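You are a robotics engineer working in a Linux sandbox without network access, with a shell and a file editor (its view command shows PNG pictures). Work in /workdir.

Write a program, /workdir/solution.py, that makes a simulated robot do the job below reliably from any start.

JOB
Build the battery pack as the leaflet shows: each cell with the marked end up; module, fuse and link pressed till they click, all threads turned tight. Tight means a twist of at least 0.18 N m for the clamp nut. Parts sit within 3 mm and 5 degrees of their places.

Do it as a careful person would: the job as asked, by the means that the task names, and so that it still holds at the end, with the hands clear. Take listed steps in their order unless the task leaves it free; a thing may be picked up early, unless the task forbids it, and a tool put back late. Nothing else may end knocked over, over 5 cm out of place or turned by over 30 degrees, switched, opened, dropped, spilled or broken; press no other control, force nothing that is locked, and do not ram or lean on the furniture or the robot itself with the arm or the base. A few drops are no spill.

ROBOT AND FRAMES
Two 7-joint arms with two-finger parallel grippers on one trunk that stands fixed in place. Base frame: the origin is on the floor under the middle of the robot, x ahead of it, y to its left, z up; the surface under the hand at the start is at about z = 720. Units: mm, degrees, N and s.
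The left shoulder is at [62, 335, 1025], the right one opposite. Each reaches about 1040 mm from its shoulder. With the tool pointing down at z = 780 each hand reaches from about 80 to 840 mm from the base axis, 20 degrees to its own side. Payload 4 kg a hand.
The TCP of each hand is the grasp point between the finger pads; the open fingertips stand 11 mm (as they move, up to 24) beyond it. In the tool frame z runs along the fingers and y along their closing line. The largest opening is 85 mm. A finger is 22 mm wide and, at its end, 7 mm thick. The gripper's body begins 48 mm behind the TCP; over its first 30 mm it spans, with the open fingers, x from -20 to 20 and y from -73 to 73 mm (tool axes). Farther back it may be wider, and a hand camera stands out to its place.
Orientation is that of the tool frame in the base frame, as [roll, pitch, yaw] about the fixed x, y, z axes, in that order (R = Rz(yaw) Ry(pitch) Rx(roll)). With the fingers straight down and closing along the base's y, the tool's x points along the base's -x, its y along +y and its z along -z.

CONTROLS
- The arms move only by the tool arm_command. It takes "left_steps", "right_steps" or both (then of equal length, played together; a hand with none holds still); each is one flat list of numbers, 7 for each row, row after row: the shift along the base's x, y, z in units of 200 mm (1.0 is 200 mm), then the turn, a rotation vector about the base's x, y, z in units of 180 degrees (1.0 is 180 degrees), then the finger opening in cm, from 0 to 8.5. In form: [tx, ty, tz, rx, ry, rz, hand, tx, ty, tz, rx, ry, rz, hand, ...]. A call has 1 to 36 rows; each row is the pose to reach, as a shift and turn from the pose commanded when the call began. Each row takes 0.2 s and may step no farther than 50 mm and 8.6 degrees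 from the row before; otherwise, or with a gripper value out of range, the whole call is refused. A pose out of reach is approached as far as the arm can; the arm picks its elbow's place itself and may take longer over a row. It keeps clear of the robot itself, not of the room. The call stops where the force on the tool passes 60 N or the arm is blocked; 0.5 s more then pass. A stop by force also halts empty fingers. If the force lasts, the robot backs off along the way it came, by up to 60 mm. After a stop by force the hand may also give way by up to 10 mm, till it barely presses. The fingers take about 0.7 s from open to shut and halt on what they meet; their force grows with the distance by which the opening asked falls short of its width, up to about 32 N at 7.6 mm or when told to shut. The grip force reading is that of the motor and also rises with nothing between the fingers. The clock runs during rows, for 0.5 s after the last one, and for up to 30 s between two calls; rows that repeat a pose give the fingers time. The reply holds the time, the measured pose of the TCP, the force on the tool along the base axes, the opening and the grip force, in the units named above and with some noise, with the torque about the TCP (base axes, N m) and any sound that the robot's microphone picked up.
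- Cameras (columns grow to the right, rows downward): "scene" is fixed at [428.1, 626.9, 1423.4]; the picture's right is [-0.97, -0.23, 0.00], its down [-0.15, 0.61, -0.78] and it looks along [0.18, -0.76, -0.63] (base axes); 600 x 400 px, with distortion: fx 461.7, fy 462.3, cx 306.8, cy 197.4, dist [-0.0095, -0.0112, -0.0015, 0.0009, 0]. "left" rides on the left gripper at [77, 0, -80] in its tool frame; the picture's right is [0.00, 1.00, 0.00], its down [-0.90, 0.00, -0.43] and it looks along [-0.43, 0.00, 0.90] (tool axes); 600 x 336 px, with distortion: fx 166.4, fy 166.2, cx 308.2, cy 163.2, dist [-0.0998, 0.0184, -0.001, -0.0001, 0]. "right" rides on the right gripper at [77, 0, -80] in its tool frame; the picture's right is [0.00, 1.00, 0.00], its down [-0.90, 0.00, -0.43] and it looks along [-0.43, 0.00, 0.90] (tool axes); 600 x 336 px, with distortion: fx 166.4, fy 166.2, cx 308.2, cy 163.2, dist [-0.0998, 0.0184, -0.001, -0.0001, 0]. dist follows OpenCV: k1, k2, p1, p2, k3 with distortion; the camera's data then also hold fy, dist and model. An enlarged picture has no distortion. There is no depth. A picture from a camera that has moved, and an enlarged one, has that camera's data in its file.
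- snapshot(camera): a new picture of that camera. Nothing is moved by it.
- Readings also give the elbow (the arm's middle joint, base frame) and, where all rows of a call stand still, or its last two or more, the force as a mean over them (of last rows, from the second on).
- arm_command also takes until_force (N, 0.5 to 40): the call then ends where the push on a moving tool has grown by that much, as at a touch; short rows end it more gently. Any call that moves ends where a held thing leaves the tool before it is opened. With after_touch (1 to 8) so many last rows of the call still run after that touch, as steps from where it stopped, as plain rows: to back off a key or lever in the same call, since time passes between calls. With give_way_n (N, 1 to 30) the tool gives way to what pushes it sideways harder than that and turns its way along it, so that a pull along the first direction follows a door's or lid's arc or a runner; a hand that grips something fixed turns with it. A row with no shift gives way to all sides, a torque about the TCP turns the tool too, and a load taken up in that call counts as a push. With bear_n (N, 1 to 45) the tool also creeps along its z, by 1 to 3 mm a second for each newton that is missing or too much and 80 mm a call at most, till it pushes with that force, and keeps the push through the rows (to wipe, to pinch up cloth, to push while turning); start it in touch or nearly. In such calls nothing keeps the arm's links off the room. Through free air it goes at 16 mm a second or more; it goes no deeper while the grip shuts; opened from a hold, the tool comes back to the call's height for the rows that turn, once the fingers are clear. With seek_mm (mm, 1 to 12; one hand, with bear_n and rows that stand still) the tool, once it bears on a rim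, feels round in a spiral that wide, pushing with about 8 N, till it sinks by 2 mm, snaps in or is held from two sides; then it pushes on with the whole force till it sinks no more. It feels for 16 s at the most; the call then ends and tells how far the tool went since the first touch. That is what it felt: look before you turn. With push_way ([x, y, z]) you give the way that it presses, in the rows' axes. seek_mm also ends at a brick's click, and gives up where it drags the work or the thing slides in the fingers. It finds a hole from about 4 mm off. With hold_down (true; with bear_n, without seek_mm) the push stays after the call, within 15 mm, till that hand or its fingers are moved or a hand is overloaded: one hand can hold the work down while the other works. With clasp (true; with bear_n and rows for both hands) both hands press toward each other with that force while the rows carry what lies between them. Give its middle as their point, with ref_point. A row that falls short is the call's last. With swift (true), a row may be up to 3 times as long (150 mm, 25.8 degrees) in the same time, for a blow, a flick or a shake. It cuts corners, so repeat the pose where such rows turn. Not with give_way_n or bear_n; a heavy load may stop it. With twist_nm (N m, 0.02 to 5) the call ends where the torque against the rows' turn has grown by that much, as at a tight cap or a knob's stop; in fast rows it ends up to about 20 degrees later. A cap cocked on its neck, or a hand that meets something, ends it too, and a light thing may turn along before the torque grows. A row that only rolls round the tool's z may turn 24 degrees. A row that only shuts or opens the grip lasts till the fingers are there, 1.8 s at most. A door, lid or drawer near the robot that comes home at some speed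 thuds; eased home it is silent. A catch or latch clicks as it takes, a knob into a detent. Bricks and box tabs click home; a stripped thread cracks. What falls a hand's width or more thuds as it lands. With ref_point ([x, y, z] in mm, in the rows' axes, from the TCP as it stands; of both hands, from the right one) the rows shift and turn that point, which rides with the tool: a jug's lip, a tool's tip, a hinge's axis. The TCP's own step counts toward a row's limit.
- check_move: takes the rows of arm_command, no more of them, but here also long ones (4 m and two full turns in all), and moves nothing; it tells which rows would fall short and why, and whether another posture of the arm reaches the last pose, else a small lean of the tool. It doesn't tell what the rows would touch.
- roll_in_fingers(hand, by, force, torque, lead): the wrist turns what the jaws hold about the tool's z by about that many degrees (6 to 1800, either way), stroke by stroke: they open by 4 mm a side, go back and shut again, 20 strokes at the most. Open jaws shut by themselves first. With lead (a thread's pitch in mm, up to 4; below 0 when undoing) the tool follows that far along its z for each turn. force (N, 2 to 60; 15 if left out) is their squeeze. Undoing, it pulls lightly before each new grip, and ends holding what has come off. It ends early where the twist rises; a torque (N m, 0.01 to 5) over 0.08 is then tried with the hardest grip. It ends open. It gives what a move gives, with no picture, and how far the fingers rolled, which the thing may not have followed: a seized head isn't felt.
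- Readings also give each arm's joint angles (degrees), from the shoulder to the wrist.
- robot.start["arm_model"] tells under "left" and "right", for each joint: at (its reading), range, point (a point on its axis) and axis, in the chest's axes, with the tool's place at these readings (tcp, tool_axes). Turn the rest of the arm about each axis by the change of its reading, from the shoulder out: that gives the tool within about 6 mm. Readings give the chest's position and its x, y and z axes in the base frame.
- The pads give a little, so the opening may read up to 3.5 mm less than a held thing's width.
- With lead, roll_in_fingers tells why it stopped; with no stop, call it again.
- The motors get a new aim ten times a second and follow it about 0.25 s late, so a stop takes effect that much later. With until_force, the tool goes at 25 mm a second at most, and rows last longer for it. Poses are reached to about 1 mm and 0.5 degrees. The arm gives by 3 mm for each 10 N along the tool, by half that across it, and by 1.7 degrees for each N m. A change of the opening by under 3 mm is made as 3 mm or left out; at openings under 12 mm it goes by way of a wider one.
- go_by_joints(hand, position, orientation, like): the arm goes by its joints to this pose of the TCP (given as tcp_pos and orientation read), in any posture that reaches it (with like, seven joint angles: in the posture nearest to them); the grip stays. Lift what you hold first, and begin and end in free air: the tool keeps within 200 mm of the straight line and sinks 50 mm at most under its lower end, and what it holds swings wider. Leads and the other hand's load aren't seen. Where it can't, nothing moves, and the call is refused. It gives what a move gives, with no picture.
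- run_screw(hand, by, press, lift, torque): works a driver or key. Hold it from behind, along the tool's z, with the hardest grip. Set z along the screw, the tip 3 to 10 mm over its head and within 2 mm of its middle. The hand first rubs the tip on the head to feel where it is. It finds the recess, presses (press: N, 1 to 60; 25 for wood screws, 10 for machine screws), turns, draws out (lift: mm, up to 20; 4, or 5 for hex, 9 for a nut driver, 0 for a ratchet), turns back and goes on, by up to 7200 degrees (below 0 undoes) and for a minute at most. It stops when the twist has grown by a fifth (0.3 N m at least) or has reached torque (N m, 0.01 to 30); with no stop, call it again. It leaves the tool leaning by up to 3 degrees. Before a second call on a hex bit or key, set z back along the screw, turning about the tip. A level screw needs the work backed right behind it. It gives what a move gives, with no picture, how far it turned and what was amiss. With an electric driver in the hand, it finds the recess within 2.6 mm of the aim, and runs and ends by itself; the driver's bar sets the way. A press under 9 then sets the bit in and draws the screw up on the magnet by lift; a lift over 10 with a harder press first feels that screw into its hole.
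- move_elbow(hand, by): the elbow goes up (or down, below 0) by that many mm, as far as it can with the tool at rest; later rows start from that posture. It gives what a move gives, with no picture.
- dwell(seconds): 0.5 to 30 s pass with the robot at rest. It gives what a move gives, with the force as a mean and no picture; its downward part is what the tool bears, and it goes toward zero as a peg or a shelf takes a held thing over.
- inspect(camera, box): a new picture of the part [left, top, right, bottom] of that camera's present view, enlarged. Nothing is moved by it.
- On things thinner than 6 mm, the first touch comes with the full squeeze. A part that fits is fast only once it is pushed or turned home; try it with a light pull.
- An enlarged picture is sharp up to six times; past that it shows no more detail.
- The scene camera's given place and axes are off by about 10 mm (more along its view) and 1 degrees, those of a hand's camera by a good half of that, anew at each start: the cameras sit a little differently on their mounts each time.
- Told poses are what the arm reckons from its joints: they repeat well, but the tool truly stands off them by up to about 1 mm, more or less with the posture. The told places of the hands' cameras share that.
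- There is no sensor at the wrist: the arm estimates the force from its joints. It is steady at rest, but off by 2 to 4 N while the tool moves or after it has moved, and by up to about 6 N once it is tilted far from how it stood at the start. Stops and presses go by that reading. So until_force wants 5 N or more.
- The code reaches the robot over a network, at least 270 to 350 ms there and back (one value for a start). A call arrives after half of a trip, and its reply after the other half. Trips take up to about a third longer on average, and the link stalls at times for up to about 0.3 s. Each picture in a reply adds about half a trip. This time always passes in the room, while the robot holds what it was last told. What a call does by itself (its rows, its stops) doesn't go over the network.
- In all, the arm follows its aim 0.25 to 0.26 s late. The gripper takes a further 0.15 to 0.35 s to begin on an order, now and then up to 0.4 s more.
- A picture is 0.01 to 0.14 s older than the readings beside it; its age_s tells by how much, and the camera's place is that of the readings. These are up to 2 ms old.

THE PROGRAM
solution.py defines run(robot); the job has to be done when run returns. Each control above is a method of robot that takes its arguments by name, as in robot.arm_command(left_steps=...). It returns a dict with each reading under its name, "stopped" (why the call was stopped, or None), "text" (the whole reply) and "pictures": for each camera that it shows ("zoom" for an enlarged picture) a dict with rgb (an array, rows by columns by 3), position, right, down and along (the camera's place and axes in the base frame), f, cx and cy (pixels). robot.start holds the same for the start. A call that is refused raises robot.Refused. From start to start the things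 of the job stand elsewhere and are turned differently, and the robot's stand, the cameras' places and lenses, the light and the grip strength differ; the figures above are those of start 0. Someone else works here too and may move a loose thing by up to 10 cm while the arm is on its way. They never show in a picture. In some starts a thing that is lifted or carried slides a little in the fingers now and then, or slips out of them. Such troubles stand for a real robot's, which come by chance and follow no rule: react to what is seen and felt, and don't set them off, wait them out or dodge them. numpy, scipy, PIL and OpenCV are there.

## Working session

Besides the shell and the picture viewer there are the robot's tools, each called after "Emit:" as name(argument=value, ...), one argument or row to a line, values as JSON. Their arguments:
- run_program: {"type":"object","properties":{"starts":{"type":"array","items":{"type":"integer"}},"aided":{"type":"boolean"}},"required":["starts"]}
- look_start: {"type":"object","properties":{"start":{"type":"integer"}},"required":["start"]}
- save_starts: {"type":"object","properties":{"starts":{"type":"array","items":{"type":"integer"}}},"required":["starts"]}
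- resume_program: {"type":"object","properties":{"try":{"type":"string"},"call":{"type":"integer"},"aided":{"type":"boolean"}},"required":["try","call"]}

Start 0 reads:
time_s: 0.0
left_tcp_pos: [450.5, 91.7, 1058.5]
left_orientation: [-179.9, 0.0, -180.0]
left_force: [0.0, 0.0, 0.0]
left_wrist_torque: [0.0, 0.0, 0.0]
left_width: 85.2
left_grasp_force: 0.0
left_joint angles: [16.4, 22.2, -22.4, 78.3, 8.3, 81.1, 141.4]
left_elbow: [211.8, 291.0, 1415.0]
right_tcp_pos: [482.0, -251.4, 1041.1]
right_orientation: [-180.0, 0.1, 180.0]
right_force: [0.0, 0.0, 0.0]
right_wrist_torque: [0.0, 0.0, 0.0]
right_width: 85.2
right_grasp_force: 0.1
right_joint angles: [-32.0, 33.2, -71.6, 85.4, 31.5, 83.9, 139.9]
right_elbow: [245.9, -457.0, 1380.0]
chest position: [-0.0, 0.1, 1024.8]
chest axes: [[1.0, -0.0002, 0.0], [0.0002, 1.0, 0.0], [0.0, 0.0, 1.0]]
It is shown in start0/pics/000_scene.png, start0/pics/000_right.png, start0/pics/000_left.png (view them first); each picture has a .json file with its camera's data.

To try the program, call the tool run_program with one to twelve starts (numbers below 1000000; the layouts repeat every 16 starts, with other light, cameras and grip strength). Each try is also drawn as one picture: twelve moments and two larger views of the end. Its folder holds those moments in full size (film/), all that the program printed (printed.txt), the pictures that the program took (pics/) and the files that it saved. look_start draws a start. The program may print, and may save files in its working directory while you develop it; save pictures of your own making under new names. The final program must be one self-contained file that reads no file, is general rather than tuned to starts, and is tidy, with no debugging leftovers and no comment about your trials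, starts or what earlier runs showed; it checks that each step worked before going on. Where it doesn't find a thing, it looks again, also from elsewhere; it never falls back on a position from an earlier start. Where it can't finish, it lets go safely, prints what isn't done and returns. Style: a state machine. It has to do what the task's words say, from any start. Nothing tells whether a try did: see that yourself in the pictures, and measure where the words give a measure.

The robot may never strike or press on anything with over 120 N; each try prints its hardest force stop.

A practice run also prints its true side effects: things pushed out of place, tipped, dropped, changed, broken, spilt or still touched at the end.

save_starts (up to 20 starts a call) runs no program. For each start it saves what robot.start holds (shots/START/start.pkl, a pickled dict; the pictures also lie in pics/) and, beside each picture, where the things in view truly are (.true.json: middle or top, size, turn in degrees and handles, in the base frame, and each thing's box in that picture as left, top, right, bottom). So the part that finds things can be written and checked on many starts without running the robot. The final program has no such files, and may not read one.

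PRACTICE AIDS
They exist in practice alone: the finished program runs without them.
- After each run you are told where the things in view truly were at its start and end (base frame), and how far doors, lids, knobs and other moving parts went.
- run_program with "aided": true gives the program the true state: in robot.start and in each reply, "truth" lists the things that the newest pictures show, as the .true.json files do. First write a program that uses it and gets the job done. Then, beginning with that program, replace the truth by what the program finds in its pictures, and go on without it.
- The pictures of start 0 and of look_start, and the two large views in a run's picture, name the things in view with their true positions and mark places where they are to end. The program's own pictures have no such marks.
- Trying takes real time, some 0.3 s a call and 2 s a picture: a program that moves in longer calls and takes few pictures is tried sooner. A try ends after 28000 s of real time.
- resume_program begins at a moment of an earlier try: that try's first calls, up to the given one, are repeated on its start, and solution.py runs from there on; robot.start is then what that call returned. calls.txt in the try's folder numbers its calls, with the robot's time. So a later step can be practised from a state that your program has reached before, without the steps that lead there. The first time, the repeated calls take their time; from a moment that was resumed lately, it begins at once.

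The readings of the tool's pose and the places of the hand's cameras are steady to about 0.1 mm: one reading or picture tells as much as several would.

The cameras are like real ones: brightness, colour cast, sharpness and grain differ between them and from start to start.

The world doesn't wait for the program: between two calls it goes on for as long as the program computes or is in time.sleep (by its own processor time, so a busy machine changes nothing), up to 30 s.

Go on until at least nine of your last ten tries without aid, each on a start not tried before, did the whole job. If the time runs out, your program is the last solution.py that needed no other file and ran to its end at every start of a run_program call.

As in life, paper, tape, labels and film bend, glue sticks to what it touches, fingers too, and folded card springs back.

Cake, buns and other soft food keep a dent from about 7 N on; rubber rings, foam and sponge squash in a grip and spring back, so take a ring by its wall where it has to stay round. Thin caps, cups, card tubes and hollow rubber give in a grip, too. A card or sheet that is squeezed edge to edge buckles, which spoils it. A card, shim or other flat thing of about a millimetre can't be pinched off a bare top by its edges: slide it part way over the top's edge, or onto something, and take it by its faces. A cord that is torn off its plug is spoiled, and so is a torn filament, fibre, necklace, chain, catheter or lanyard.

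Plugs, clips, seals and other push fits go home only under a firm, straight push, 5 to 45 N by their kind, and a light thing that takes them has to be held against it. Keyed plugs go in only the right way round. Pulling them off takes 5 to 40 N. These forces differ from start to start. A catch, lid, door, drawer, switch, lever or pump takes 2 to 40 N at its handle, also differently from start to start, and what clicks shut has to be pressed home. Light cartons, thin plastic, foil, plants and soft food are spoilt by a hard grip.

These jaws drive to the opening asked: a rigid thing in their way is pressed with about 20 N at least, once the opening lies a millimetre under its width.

```bash
cd /workdir; ls -laR . | head -50; cat start0/pics/*.json; nproc; free -g; python3 -c "import cv2, scipy, numpy; print(cv2.__version__, scipy.__version__, numpy.__version__)"
```

```text
.:
total 16
drwxr-xr-x  4 agent agent 4096 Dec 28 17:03 .
drwxr-xr-x 22 root  root  4096 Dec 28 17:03 ..
drwxr-xr-x  2 agent agent 4096 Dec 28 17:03 pics
drwxr-xr-x  3 agent agent 4096 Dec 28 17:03 start0

./pics:
total 8
drwxr-xr-x 2 agent agent 4096 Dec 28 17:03 .
drwxr-xr-x 4 agent agent 4096 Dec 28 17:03 ..

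./start0:
total 12
drwxr-xr-x 3 agent agent 4096 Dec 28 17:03 .
drwxr-xr-x 4 agent agent 4096 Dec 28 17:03 ..
drwxr-xr-x 2 agent agent 4096 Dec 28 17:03 pics

./start0/pics:
total 940
drwxr-xr-x 2 agent agent   4096 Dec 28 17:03 .
drwxr-xr-x 3 agent agent   4096 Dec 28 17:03 ..
-rw-r--r-- 1 agent agent    271 Jan  1  1970 000_left.json
-rw-r--r-- 1 agent agent 265634 Jan  1  1970 000_left.png
-rw-r--r-- 1 agent agent    269 Jan  1  1970 000_right.json
-rw-r--r-- 1 agent agent 278969 Jan  1  1970 000_right.png
-rw-r--r-- 1 agent agent    276 Jan  1  1970 000_scene.json
-rw-r--r-- 1 agent agent 389897 Jan  1  1970 000_scene.png
{"position": [373.8, 93.3, 1139.3], "right": [0.0021, 1.0, 0.0001], "down": [0.9031, -0.002, 0.4294], "along": [0.4294, -0.0008, -0.9031], "f": 166.4, "cx": 308.2, "cy": 163.2, "fy": 166.2, "dist": [-0.0998, 0.0184, -0.001, -0.0001, 0], "model": "radial", "age_s": 0.042}{"position": [405.2, -250.9, 1120.0], "right": [0.0024, 1.0, 0.0016], "down": [0.9029, -0.0028, 0.43], "along": [0.43, 0.0005, -0.9029], "f": 166.4, "cx": 308.2, "cy": 163.2, "fy": 166.2, "dist": [-0.0998, 0.0184, -0.001, -0.0001, 0], "model": "radial", "age_s": 0.043}{"position": [428.1, 626.9, 1423.4], "right": [-0.973, -0.2309, 0.0], "down": [-0.1452, 0.6119, -0.7775], "along": [0.1795, -0.7565, -0.6289], "f": 461.7, "cx": 306.8, "cy": 197.4, "fy": 462.3, "dist": [-0.0095, -0.0112, -0.0015, 0.0009, 0], "model": "radial", "age_s": 0.051}2
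               total        used        free      shared  buff/cache   available
Mem:               3           0           3           0           0           3
Swap:              0           0           0
4.12.0 1.16.1 2.3.5
```

View /workdir/start0/pics/000_scene.png

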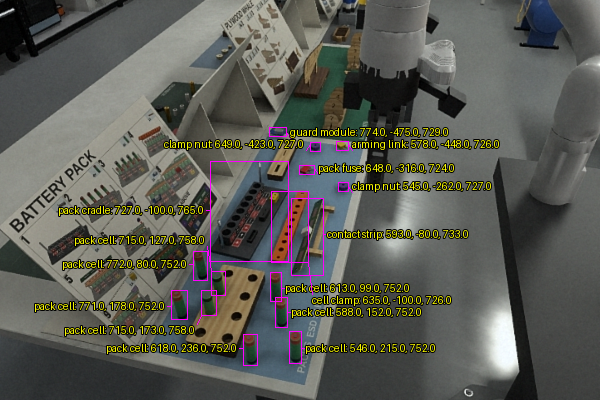

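View /workdir/start0/pics/000_right.png

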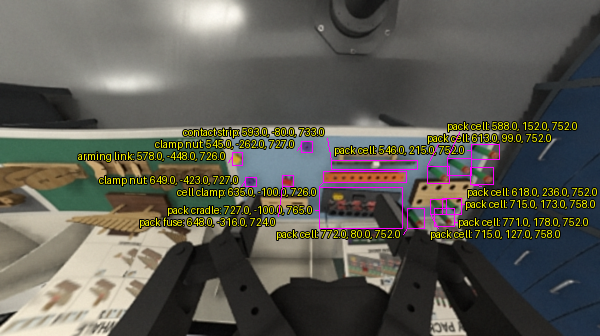

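View /workdir/start0/pics/000_left.png

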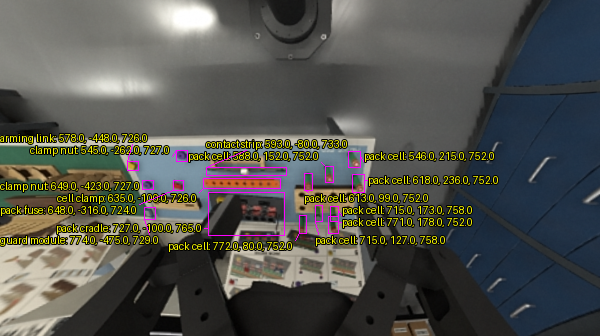

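Emit:
save_starts(
  starts=[0,1,2,3,4,5,6,7,8,9,10,11,12,13,14,15],
)

```text
shots/0: start.pkl, pics/000_scene.true.json, pics/000_right.true.json, pics/000_left.true.json
shots/1: start.pkl, pics/000_scene.true.json, pics/000_right.true.json, pics/000_left.true.json
shots/2: start.pkl, pics/000_scene.true.json, pics/000_right.true.json, pics/000_left.true.json
shots/3: start.pkl, pics/000_scene.true.json, pics/000_right.true.json, pics/000_left.true.json
shots/4: start.pkl, pics/000_scene.true.json, pics/000_right.true.json, pics/000_left.true.json
shots/5: start.pkl, pics/000_scene.true.json, pics/000_right.true.json, pics/000_left.true.json
shots/6: start.pkl, pics/000_scene.true.json, pics/000_right.true.json, pics/000_left.true.json
shots/7: start.pkl, pics/000_scene.true.json, pics/000_right.true.json, pics/000_left.true.json
shots/8: start.pkl, pics/000_scene.true.json, pics/000_right.true.json, pics/000_left.true.json
shots/9: start.pkl, pics/000_scene.true.json, pics/000_right.true.json, pics/000_left.true.json
shots/10: start.pkl, pics/000_scene.true.json, pics/000_right.true.json, pics/000_left.true.json
shots/11: start.pkl, pics/000_scene.true.json, pics/000_right.true.json, pics/000_left.true.json
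shots/12: start.pkl, pics/000_scene.true.json, pics/000_right.true.json, pics/000_left.true.json
shots/13: start.pkl, pics/000_scene.true.json, pics/000_right.true.json, pics/000_left.true.json
shots/14: start.pkl, pics/000_scene.true.json, pics/000_right.true.json, pics/000_left.true.json
shots/15: start.pkl, pics/000_scene.true.json, pics/000_right.true.json, pics/000_left.true.json
```

```bash
cd /workdir; cat > solution.py <<'E'
import pickle
def run(robot):
    print({k:v for k,v in robot.start.items() if k!='pictures'})
    for box in ([0,90,210,350],[0,170,110,280],[60,90,190,220],[40,230,170,350],[110,160,220,270],[200,150,340,290],[260,115,360,205],[160,240,320,380]):
        r=robot.inspect(camera='scene',box=box)
        print(r['text'])
        print({k:(v if k!='rgb' else v.shape) for k,v in r['pictures']['zoom'].items()})
E
```

```text
(no output)
```

Emit:
run_program(
  starts=[0],
  aided=true,
)

```text
start 0: the program ran to its end; ended at 4 s after 8 calls; force stops 0; side effects: none; picture: runs/002_start0/film.png
truly, at the start (base frame, mm): pack cradle middle [727.0, -100.0, 765.0], turned -95.0 degrees; pack cell middle [618.0, 236.0, 752.0], turned 120.0 degrees; pack cell middle [771.0, 178.0, 752.0], turned -130.0 degrees; pack cell middle [546.0, 215.0, 752.0], turned -146.0 degrees; pack cell middle [715.0, 173.0, 758.0], turned -90.0 degrees; pack cell middle [613.0, 99.0, 752.0], turned 98.0 degrees; pack cell middle [715.0, 127.0, 758.0], turned -90.0 degrees; pack cell middle [588.0, 152.0, 752.0], turned -79.0 degrees; pack cell middle [772.0, 80.0, 752.0], turned 18.0 degrees; cell clamp middle [635.0, -100.0, 726.0], turned -90.0 degrees; contact strip middle [593.0, -80.0, 733.0], turned 90.0 degrees; clamp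 nut middle [545.0, -262.0, 727.0], turned -126.0 degrees; clamp nut middle [649.0, -423.0, 727.0], turned -107.0 degrees; guard module middle [774.0, -475.0, 729.0], turned 175.0 degrees; pack fuse middle [648.0, -316.0, 724.0], turned 73.0 degrees; arming link middle [578.0, -448.0, 726.0], turned 50.0 degrees
truly, at the end (base frame, mm): pack cradle middle [727.0, -100.0, 765.0], turned -95.0 degrees; pack cell middle [618.0, 236.0, 752.0], turned 120.0 degrees; pack cell middle [771.0, 178.0, 752.0], turned -130.0 degrees; pack cell middle [546.0, 215.0, 752.0], turned -146.0 degrees; pack cell middle [715.0, 173.0, 758.0], turned -90.0 degrees; pack cell middle [613.0, 99.0, 752.0], turned 98.0 degrees; pack cell middle [715.0, 127.0, 758.0], turned -90.0 degrees; pack cell middle [588.0, 152.0, 752.0], turned -79.0 degrees; pack cell middle [772.0, 80.0, 752.0], turned 18.0 degrees; cell clamp middle [635.0, -100.0, 726.0], turned -90.0 degrees; contact strip middle [593.0, -80.0, 733.0], turned 90.0 degrees; clamp nut middle [545.0, -262.0, 727.0], turned -126.0 degrees; clamp nut middle [649.0, -423.0, 727.0], turned -107.0 degrees; guard module middle [774.0, -475.0, 729.0], turned 175.0 degrees; pack fuse middle [648.0, -316.0, 724.0], turned 73.0 degrees; arming link middle [578.0, -448.0, 726.0], turned 50.0 degrees
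: [[-1.0, 0.0005, -0.001], [0.0005, 1.0, 0.0005], [0.001, 0.0005, -1.0]]}}}
1.51 times; it has an f, cx and cy of its own
{'position': array([ 428.1,  626.9, 1423.4]), 'right': array([-0.973 , -0.2309,  0.    ]), 'down': array([-0.1452,  0.6119, -0.7775]), 'along': array([ 0.1795, -0.7565, -0.6289]), 'f': 696.6, 'cx': 471.7, 'cy': 162.5, 'age_s': 0.041, 'rgb': (396, 600, 3)}
3.57 times; it has an f, cx and cy of its own
{'position': array([ 428.1,  626.9, 1423.4]), 'right': array([-0.973 , -0.2309,  0.    ]), 'down': array([-0.1452,  0.6119, -0.7775]), 'along': array([ 0.1795, -0.7565, -0.6289]), 'f': 1648.2, 'cx': 1116.2, 'cy': 97.2, 'age_s': 0.073, 'rgb': (396, 600, 3)}
3.03 times; it has an f, cx and cy of its own
{'position': array([ 428.1,  626.9, 1423.4]), 'right': array([-0.973 , -0.2309,  0.    ]), 'down': array([-0.1452,  0.6119, -0.7775]), 'along': array([ 0.1795, -0.7565, -0.6289]), 'f': 1401.2, 'cx': 853.9, 'cy': 326.2, 'age_s': 0.076, 'rgb': (396, 600, 3)}
3.26 times; it has an f, cx and cy of its own
{'position': array([ 428.1,  626.9, 1423.4]), 'right': array([-0.973 , -0.2309,  0.    ]), 'down': array([-0.1452,  0.6119, -0.7775]), 'along': array([ 0.1795, -0.7565, -0.6289]), 'f': 1505.9, 'cx': 962.5, 'cy': -106.7, 'age_s': 0.082, 'rgb': (396, 600, 3)}
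3.59 times; it has an f, cx and cy of its own
{'position': array([ 428.1,  626.9, 1423.4]), 'right': array([-0.973 , -0.2309,  0.    ]), 'down': array([-0.1452,  0.6119, -0.7775]), 'along': array([ 0.1795, -0.7565, -0.6289]), 'f': 1656.9, 'cx': 810.4, 'cy': 133.9, 'age_s': 0.047, 'rgb': (396, 600, 3)}
2.83 times; it has an f, cx and cy of its own
{'position': array([ 428.1,  626.9, 1423.4]), 'right': array([-0.973 , -0.2309,  0.    ]), 'down': array([-0.1452,  0.6119, -0.7775]), 'along': array([ 0.1795, -0.7565, -0.6289]), 'f': 1304.7, 'cx': 404.3, 'cy': 133.6, 'age_s': 0.09, 'rgb': (396, 600, 3)}
4.41 times; it has an f, cx and cy of its own
{'position': array([ 428.1,  626.9, 1423.4]), 'right': array([-0.973 , -0.2309,  0.    ]), 'down': array([-0.1452,  0.6119, -0.7775]), 'along': array([ 0.1795, -0.7565, -0.6289]), 'f': 2034.4, 'cx': 285.8, 'cy': 362.3, 'age_s': 0.096, 'rgb': (396, 600, 3)}
2.81 times; it has an f, cx and cy of its own
{'position': array([ 428.1,  626.9, 1423.4]), 'right': array([-0.973 , -0.2309,  0.    ]), 'down': array([-0.1452,  0.6119, -0.7775]), 'along': array([ 0.1795, -0.7565, -0.6289]), 'f': 1297.0, 'cx': 488.7, 'cy': -119.7, 'age_s': 0.052, 'rgb': (396, 600, 3)}
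```

```bash
cd /workdir; ls -R runs | head -60; head -c 6000 runs/002_start0/printed.txt; cat shots/0/pics/000_scene.true.json
```

```text
runs:
002_start0

runs/002_start0:
calls.txt
film
film.png
pics
printed.txt
solution.py

runs/002_start0/film:
00_0s.png
01_0s.png
02_0s.png
03_0s.png
04_0s.png
05_0s.png
06_4s.png
07_4s.png
08_4s.png
09_4s.png
10_4s.png
11_4s.png

runs/002_start0/pics:
000_left.json
000_left.png
000_right.json
000_right.png
000_scene.json
000_scene.png
001_zoom.json
001_zoom.png
002_zoom.json
002_zoom.png
003_zoom.json
003_zoom.png
004_zoom.json
004_zoom.png
005_zoom.json
005_zoom.png
006_zoom.json
006_zoom.png
007_zoom.json
007_zoom.png
008_zoom.json
008_zoom.png
{'stopped': None, 'text': 'time_s: 0.0\nleft_tcp_pos: [450.5, 91.7, 1058.5]\nleft_orientation: [-179.9, 0.0, -180.0]\nleft_force: [0.0, 0.0, 0.0]\nleft_wrist_torque: [0.0, 0.0, 0.0]\nleft_width: 85.2\nleft_grasp_force: 0.0\nleft_joint angles: [16.4, 22.2, -22.4, 78.3, 8.3, 81.1, 141.4]\nleft_elbow: [211.8, 291.0, 1415.0]\nright_tcp_pos: [482.0, -251.4, 1041.1]\nright_orientation: [-180.0, 0.1, 180.0]\nright_force: [0.0, 0.0, 0.0]\nright_wrist_torque: [0.0, 0.0, 0.0]\nright_width: 85.2\nright_grasp_force: 0.1\nright_joint angles: [-32.0, 33.2, -71.6, 85.4, 31.5, 83.9, 139.9]\nright_elbow: [245.9, -457.0, 1380.0]\nchest position: [-0.0, 0.1, 1024.8]\nchest axes: [[1.0, -0.0002, 0.0], [0.0002, 1.0, 0.0], [0.0, 0.0, 1.0]]', 'time_s': 0.0, 'left_tcp_pos': [450.5, 91.7, 1058.5], 'left_orientation': [-179.9, 0.0, -180.0], 'left_force': [0.0, 0.0, 0.0], 'left_wrist_torque': [0.0, 0.0, 0.0], 'left_width': 85.2, 'left_grasp_force': 0.0, 'left_joint angles': [16.4, 22.2, -22.4, 78.3, 8.3, 81.1, 141.4], 'left_elbow': [211.8, 291.0, 1415.0], 'right_tcp_pos': [482.0, -251.4, 1041.1], 'right_orientation':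 [-180.0, 0.1, 180.0], 'right_force': [0.0, 0.0, 0.0], 'right_wrist_torque': [0.0, 0.0, 0.0], 'right_width': 85.2, 'right_grasp_force': 0.1, 'right_joint angles': [-32.0, 33.2, -71.6, 85.4, 31.5, 83.9, 139.9], 'right_elbow': [245.9, -457.0, 1380.0], 'chest position': [-0.0, 0.1, 1024.8], 'chest axes': [[1.0, -0.0002, 0.0], [0.0002, 1.0, 0.0], [0.0, 0.0, 1.0]], 'truth': [{'name': 'pack cradle', 'centre': [727.0, -100.0, 765.0], 'size': [240.0, 90.0, 91.0], 'yaw': -95.0, 'tilt': 0, 'foot_top_z': [720.0, 811.0]}, {'name': 'pack cell', 'centre': [618.0, 236.0, 752.0], 'size': [18.0, 18.0, 65.0], 'yaw': 120.0, 'tilt': 0, 'foot_top_z': [720.0, 785.0]}, {'name': 'pack cell', 'centre': [771.0, 178.0, 752.0], 'size': [18.0, 18.0, 65.0], 'yaw': -130.0, 'tilt': 0, 'foot_top_z': [720.0, 785.0]}, {'name': 'pack cell', 'centre': [546.0, 215.0, 752.0], 'size': [18.0, 18.0, 65.0], 'yaw': -146.0, 'tilt': 0, 'foot_top_z': [720.0, 785.0]}, {'name': 'pack cell', 'centre': [715.0, 173.0, 758.0], 'size': [18.0, 18.0, 65.0], 'yaw': -90.0, 'tilt': 180, 'foot_top_z': [726.0, 791.0]}, {'name': 'pack cell', 'centre': [613.0, 99.0, 752.0], 'size': [18.0, 18.0, 65.0], 'yaw': 98.0, 'tilt': 0, 'foot_top_z': [720.0, 785.0]}, {'name': 'pack cell', 'centre': [715.0, 127.0, 758.0], 'size': [18.0, 18.0, 65.0], 'yaw': -90.0, 'tilt': 180, 'foot_top_z': [726.0, 791.0]}, {'name': 'pack cell', 'centre': [588.0, 152.0, 752.0], 'size': [18.0, 18.0, 65.0], 'yaw': -79.0, 'tilt': 0, 'foot_top_z': [720.0, 785.0]}, {'name': 'pack cell', 'centre': [772.0, 80.0, 752.0], 'size': [18.0, 18.0, 65.0], 'yaw': 18.0, 'tilt': 0, 'foot_top_z': [720.0, 785.0]}, {'name': 'cell clamp', 'centre': [635.0, -100.0, 726.0], 'size': [232.0, 27.0, 13.0], 'yaw': -90.0, 'tilt': 0, 'foot_top_z': [720.0, 733.0]}, {'name': 'contact strip', 'centre':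 [593.0, -80.0, 733.0], 'size': [232.0, 26.0, 17.0], 'yaw': 90.0, 'tilt': 42, 'foot_top_z': [718.0, 748.0]}, {'name': 'clamp nut', 'centre': [545.0, -262.0, 727.0], 'size': [26.0, 26.0, 15.0], 'yaw': -126.0, 'tilt': 0, 'foot_top_z': [720.0, 735.0]}, {'name': 'clamp nut', 'centre': [649.0, -423.0, 727.0], 'size': [26.0, 26.0, 15.0], 'yaw': -107.0, 'tilt': 0, 'foot_top_z': [720.0, 735.0]}, {'name': 'guard module', 'centre': [774.0, -475.0, 729.0], 'size': [46.0, 24.0, 18.0], 'yaw': 175.0, 'tilt': 0, 'foot_top_z': [720.0, 738.0]}, {'name': 'pack fuse', 'centre': [648.0, -316.0, 724.0], 'size': [29.0, 9.0, 30.0], 'yaw': 73.0, 'tilt': 90, 'foot_top_z': [720.0, 729.0]}, {'name': 'arming link', 'centre': [578.0, -448.0, 726.0], 'size': [22.0, 12.0, 31.0], 'yaw': 50.0, 'tilt': 90, 'foot_top_z': [720.0, 732.0]}], 'arm_model': {'left': {'at': [16.39, 22.16, -22.42, 78.31, 8.31, 81.1, 141.44], 'range': [[-175.0, 175.0], [-126.0, 126.0], [-175.0, 175.0], [2.0, 145.0], [-175.0, 175.0], [-117.0, 117.0], [-175.0, 175.0]], 'point': [[60.0, 330.0, -128.4], [61.5, 335.2, 0.0], [139.4, 318.9, 194.8], [211.8, 291.5, 390.6], [368.9, 157.9, 359.5], [450.6, 92.5, 343.2], [450.5, 92.1, 175.7]], 'axis': [[0.0, 0.0, -1.0], [0.2823, 0.9593, 0.0], [0.3619, -0.1065, 0.9261], [0.5998, 0.7871, -0.1439], [0.7722, -0.6165, -0.1537], [0.6238, 0.7816, -0.001], [0.0002, -0.0014, -1.0]], 'slides': [False, False, False, False, False, False, False], 'tcp': [450.5, 91.9, 33.7], 'tool_axes': [[-1.0, 0.0005, -0.0002], [0.0005, 1.0, -0.0014], [0.0002, -0.0014, -1.0]]}, 'right': {'at': [-31.95, 33.17, -71.64, 85.41, 31.49, 83.92, 139.88], 'range': [[-175.0, 175.0], [-126.0, 126.0], [-175.0, 175.0], [2.0, 145.0], [-175.0, 175.0], [-117.0, 117.0], [-175.0, 175.0]], 'point': [[60.0, -330.0, -128.4], [57.2, -334.6, 0.0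], [151.5, -400.9, 176.1], [245.9, -457.4, 355.5], [401.2, -319.6, 337.0], [481.7, -251.6, 325.8], [481.8, -251.4, 158.4]], 'axis': [[0.0, 0.0, 1.0], [0.5292, 0.8485, 0.0], [-0.4643, 0.2896, -0.837], [-0.5073, 0.6877, 0.5193], [-0.7608, -0.6404, 0.1049], [-0.644, 0.765, -0.0003], [-0.001, -0.0005, 1.0]], 'slides': [False, False, False, False, False, False, False], 'tcp': [481.9, -251.3, 16.3], 'tool_axes': [[-1.0, 0.0005, -0.001], [0.0005, 1.0, 0.0005], [0.001, 0.0005, -1.0]]}}}
1.51 times; it has an f, cx and cy of its own
{'position': array([ 428.1,  626.9, 1423.4]), 'right': array([-0.973 , -0.2309,  0.    ]), 'down': array([-0.1452,  0.6119, -0.7775]), 'along': array([ 0.1795, -0.7565, -0.6289]), 'f': 696.6, 'cx': 471.7, 'cy': 162.5, 'age_s': 0.041, 'rgb': (396, 600, 3)}
3.57 times; it has an f, cx and cy of its own
{'position': array([ 428.1,  626.9, 1423.4]), 'right': array([-0.973 , -0.2309,  0.    ]), 'down': array([-0.1452,  0.6119, -0.7775]), 'along': array([ 0.1795, -0.7565, -0.6289]), 'f': 1648.2, 'cx': 1116.2, 'cy': 97.2, 'age_s': 0.073, 'rgb': (396, 600, 3)}
3.03 times; it has an f, cx and cy of its own
{'position': array([ 428.1,  626.9, 1423.4]), 'right': array([-0.973 , -0.2309,  0.    ]), 'down': array([-0.1452,  0.6119, -0.7775]), 'along': array{"time_s": 0.0, "things": [{"name": "pack cradle", "centre": [727.0, -100.0, 765.0], "size": [240.0, 90.0, 91.0], "yaw": -95.0, "tilt": 0, "foot_top_z": [720.0, 811.0], "box": [210, 161, 288, 261]}, {"name": "pack cell", "centre": [618.0, 236.0, 752.0], "size": [18.0, 18.0, 65.0], "yaw": 120.0, "tilt": 0, "foot_top_z": [720.0, 785.0], "box": [243, 334, 257, 365]}, {"name": "pack cell", "centre": [771.0, 178.0, 752.0], "size": [18.0, 18.0, 65.0], "yaw": -130.0, "tilt": 0, "foot_top_z": [720.0, 785.0], "box": [171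, 290, 187, 319]}, {"name": "pack cell", "centre": [546.0, 215.0, 752.0], "size": [18.0, 18.0, 65.0], "yaw": -146.0, "tilt": 0, "foot_top_z": [720.0, 785.0], "box": [289, 331, 301, 363]}, {"name": "pack cell", "centre": [715.0, 173.0, 758.0], "size": [18.0, 18.0, 65.0], "yaw": -90.0, "tilt": 180, "foot_top_z": [726.0, 791.0], "box": [201, 290, 216, 315]}, {"name": "pack cell", "centre": [613.0, 99.0, 752.0], "size": [18.0, 18.0, 65.0], "yaw": 98.0, "tilt": 0, "foot_top_z": [720.0, 785.0], "box": [270, 272, 281, 301]}, {"name": "pack cell", "centre": [715.0, 127.0, 758.0], "size": [18.0, 18.0, 65.0], "yaw": -90.0, "tilt": 180, "foot_top_z": [726.0, 791.0], "box": [211, 271, 225, 295]}, {"name": "pack cell", "centre": [588.0, 152.0, 752.0], "size": [18.0, 18.0, 65.0], "yaw": -79.0, "tilt": 0, "foot_top_z": [720.0, 785.0], "box": [275, 297, 287, 327]}, {"name": "pack cell", "centre": [772.0, 80.0, 752.0], "size": [18.0, 18.0, 65.0], "yaw": 18.0, "tilt": 0, "foot_top_z": [720.0, 785.0], "box": [193, 251, 207, 280]}, {"name": "cell clamp", "centre": [635.0, -100.0, 726.0], "size": [232.0, 27.0, 13.0], "yaw": -90.0, "tilt": 0, "foot_top_z": [720.0, 733.0], "box": [271, 191, 308, 262]}, {"name": "contact strip", "centre": [593.0, -80.0, 733.0], "size": [232.0, 26.0, 17.0], "yaw": 90.0, "tilt": 42, "foot_top_z": [718.0, 748.0], "box": [291, 198, 323, 275]}, {"name": "clamp nut", "centre": [545.0, -262.0, 727.0], "size": [26.0, 26.0, 15.0], "yaw": -126.0, "tilt": 0, "foot_top_z": [720.0, 735.0], "box": [338, 182, 348, 191]}, {"name": "clamp nut", "centre": [649.0, -423.0, 727.0], "size": [26.0, 26.0, 15.0], "yaw": -107.0, "tilt": 0, "foot_top_z": [720.0, 735.0], "box": [310, 142, 320, 151]}, {"name": "guard module", "centre": [774.0, -475.0, 729.0], "size": [46.0, 24.0, 18.0], "yaw":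 175.0, "tilt": 0, "foot_top_z": [720.0, 738.0], "box": [269, 127, 286, 136]}, {"name": "pack fuse", "centre": [648.0, -316.0, 724.0], "size": [29.0, 9.0, 30.0], "yaw": 73.0, "tilt": 90, "foot_top_z": [720.0, 729.0], "box": [299, 165, 314, 174]}, {"name": "arming link", "centre": [578.0, -448.0, 726.0], "size": [22.0, 12.0, 31.0], "yaw": 50.0, "tilt": 90, "foot_top_z": [720.0, 732.0], "box": [336, 141, 348, 150]}]}
```

View /workdir/runs/002_start0/film.png

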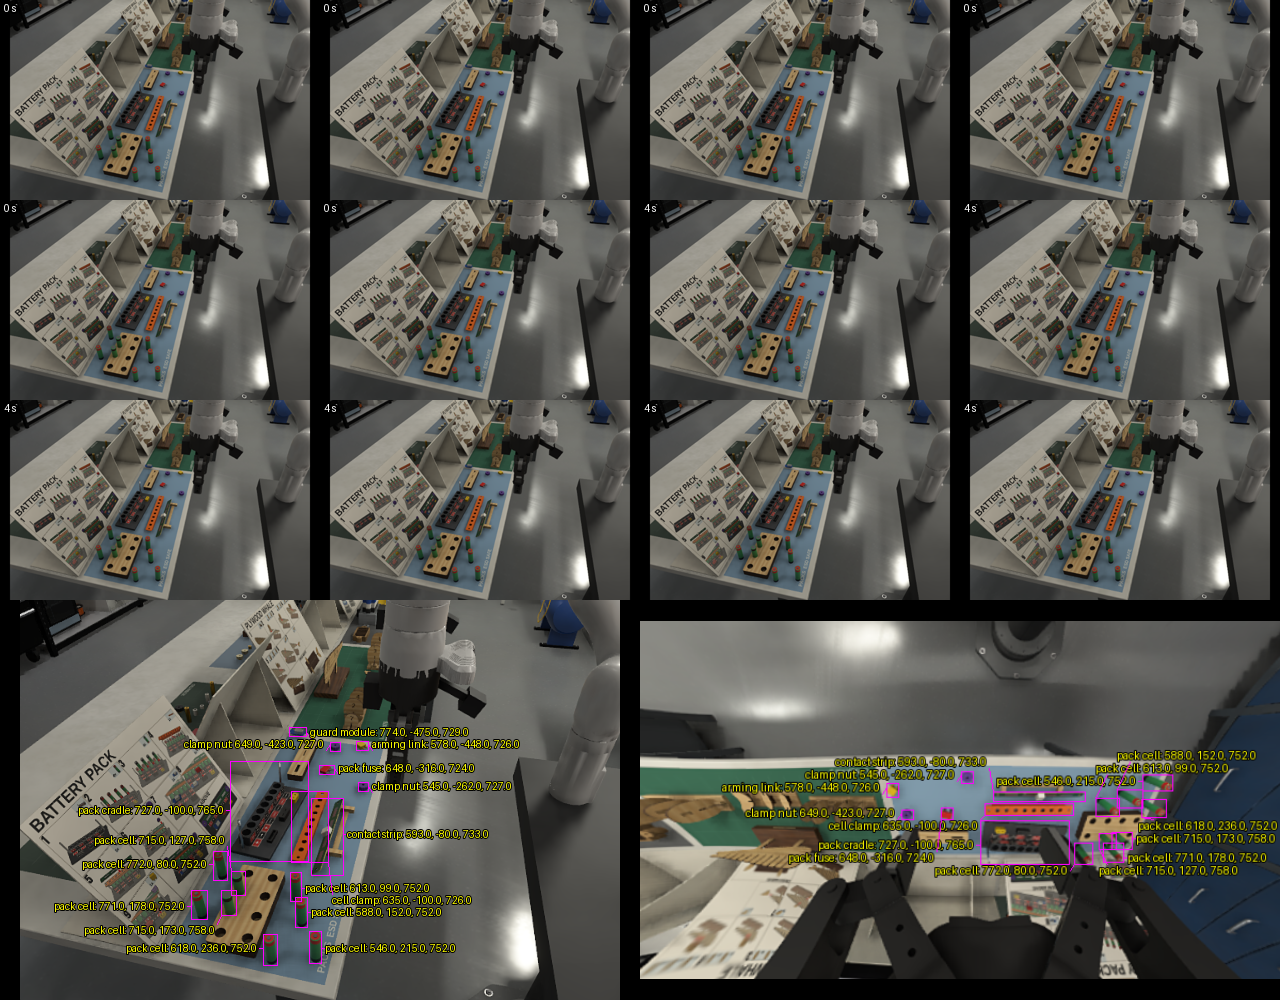

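```bash
cd /workdir; mkdir -p tools v; cat > tools/mont.py <<'E'
import sys
from PIL import Image, ImageDraw
# mont.py out cols scale files...
out=sys.argv[1]; cols=int(sys.argv[2]); sc=float(sys.argv[3]); fs=sys.argv[4:]
ims=[Image.open(f).convert('RGB') for f in fs]
ims=[i.resize((int(i.width*sc),int(i.height*sc)),Image.LANCZOS) for i in ims]
w=max(i.width for i in ims); h=max(i.height for i in ims)
rows=(len(ims)+cols-1)//cols
M=Image.new('RGB',(w*cols,h*rows))
d=ImageDraw.Draw(M)
for k,i in enumerate(ims):
    M.paste(i,((k%cols)*w,(k//cols)*h))
    d.text(((k%cols)*w+3,(k//cols)*h+3),'/'.join(fs[k].split('/')[-3::2]),fill=(255,255,0))
M.save(out)
E
python3 tools/mont.py v/a.png 2 1.3 runs/002_start0/pics/00[1-5]_zoom.png; python3 tools/mont.py v/b.png 2 1.3 runs/002_start0/pics/00[6-8]_zoom.png
```

```text
(no output)
```

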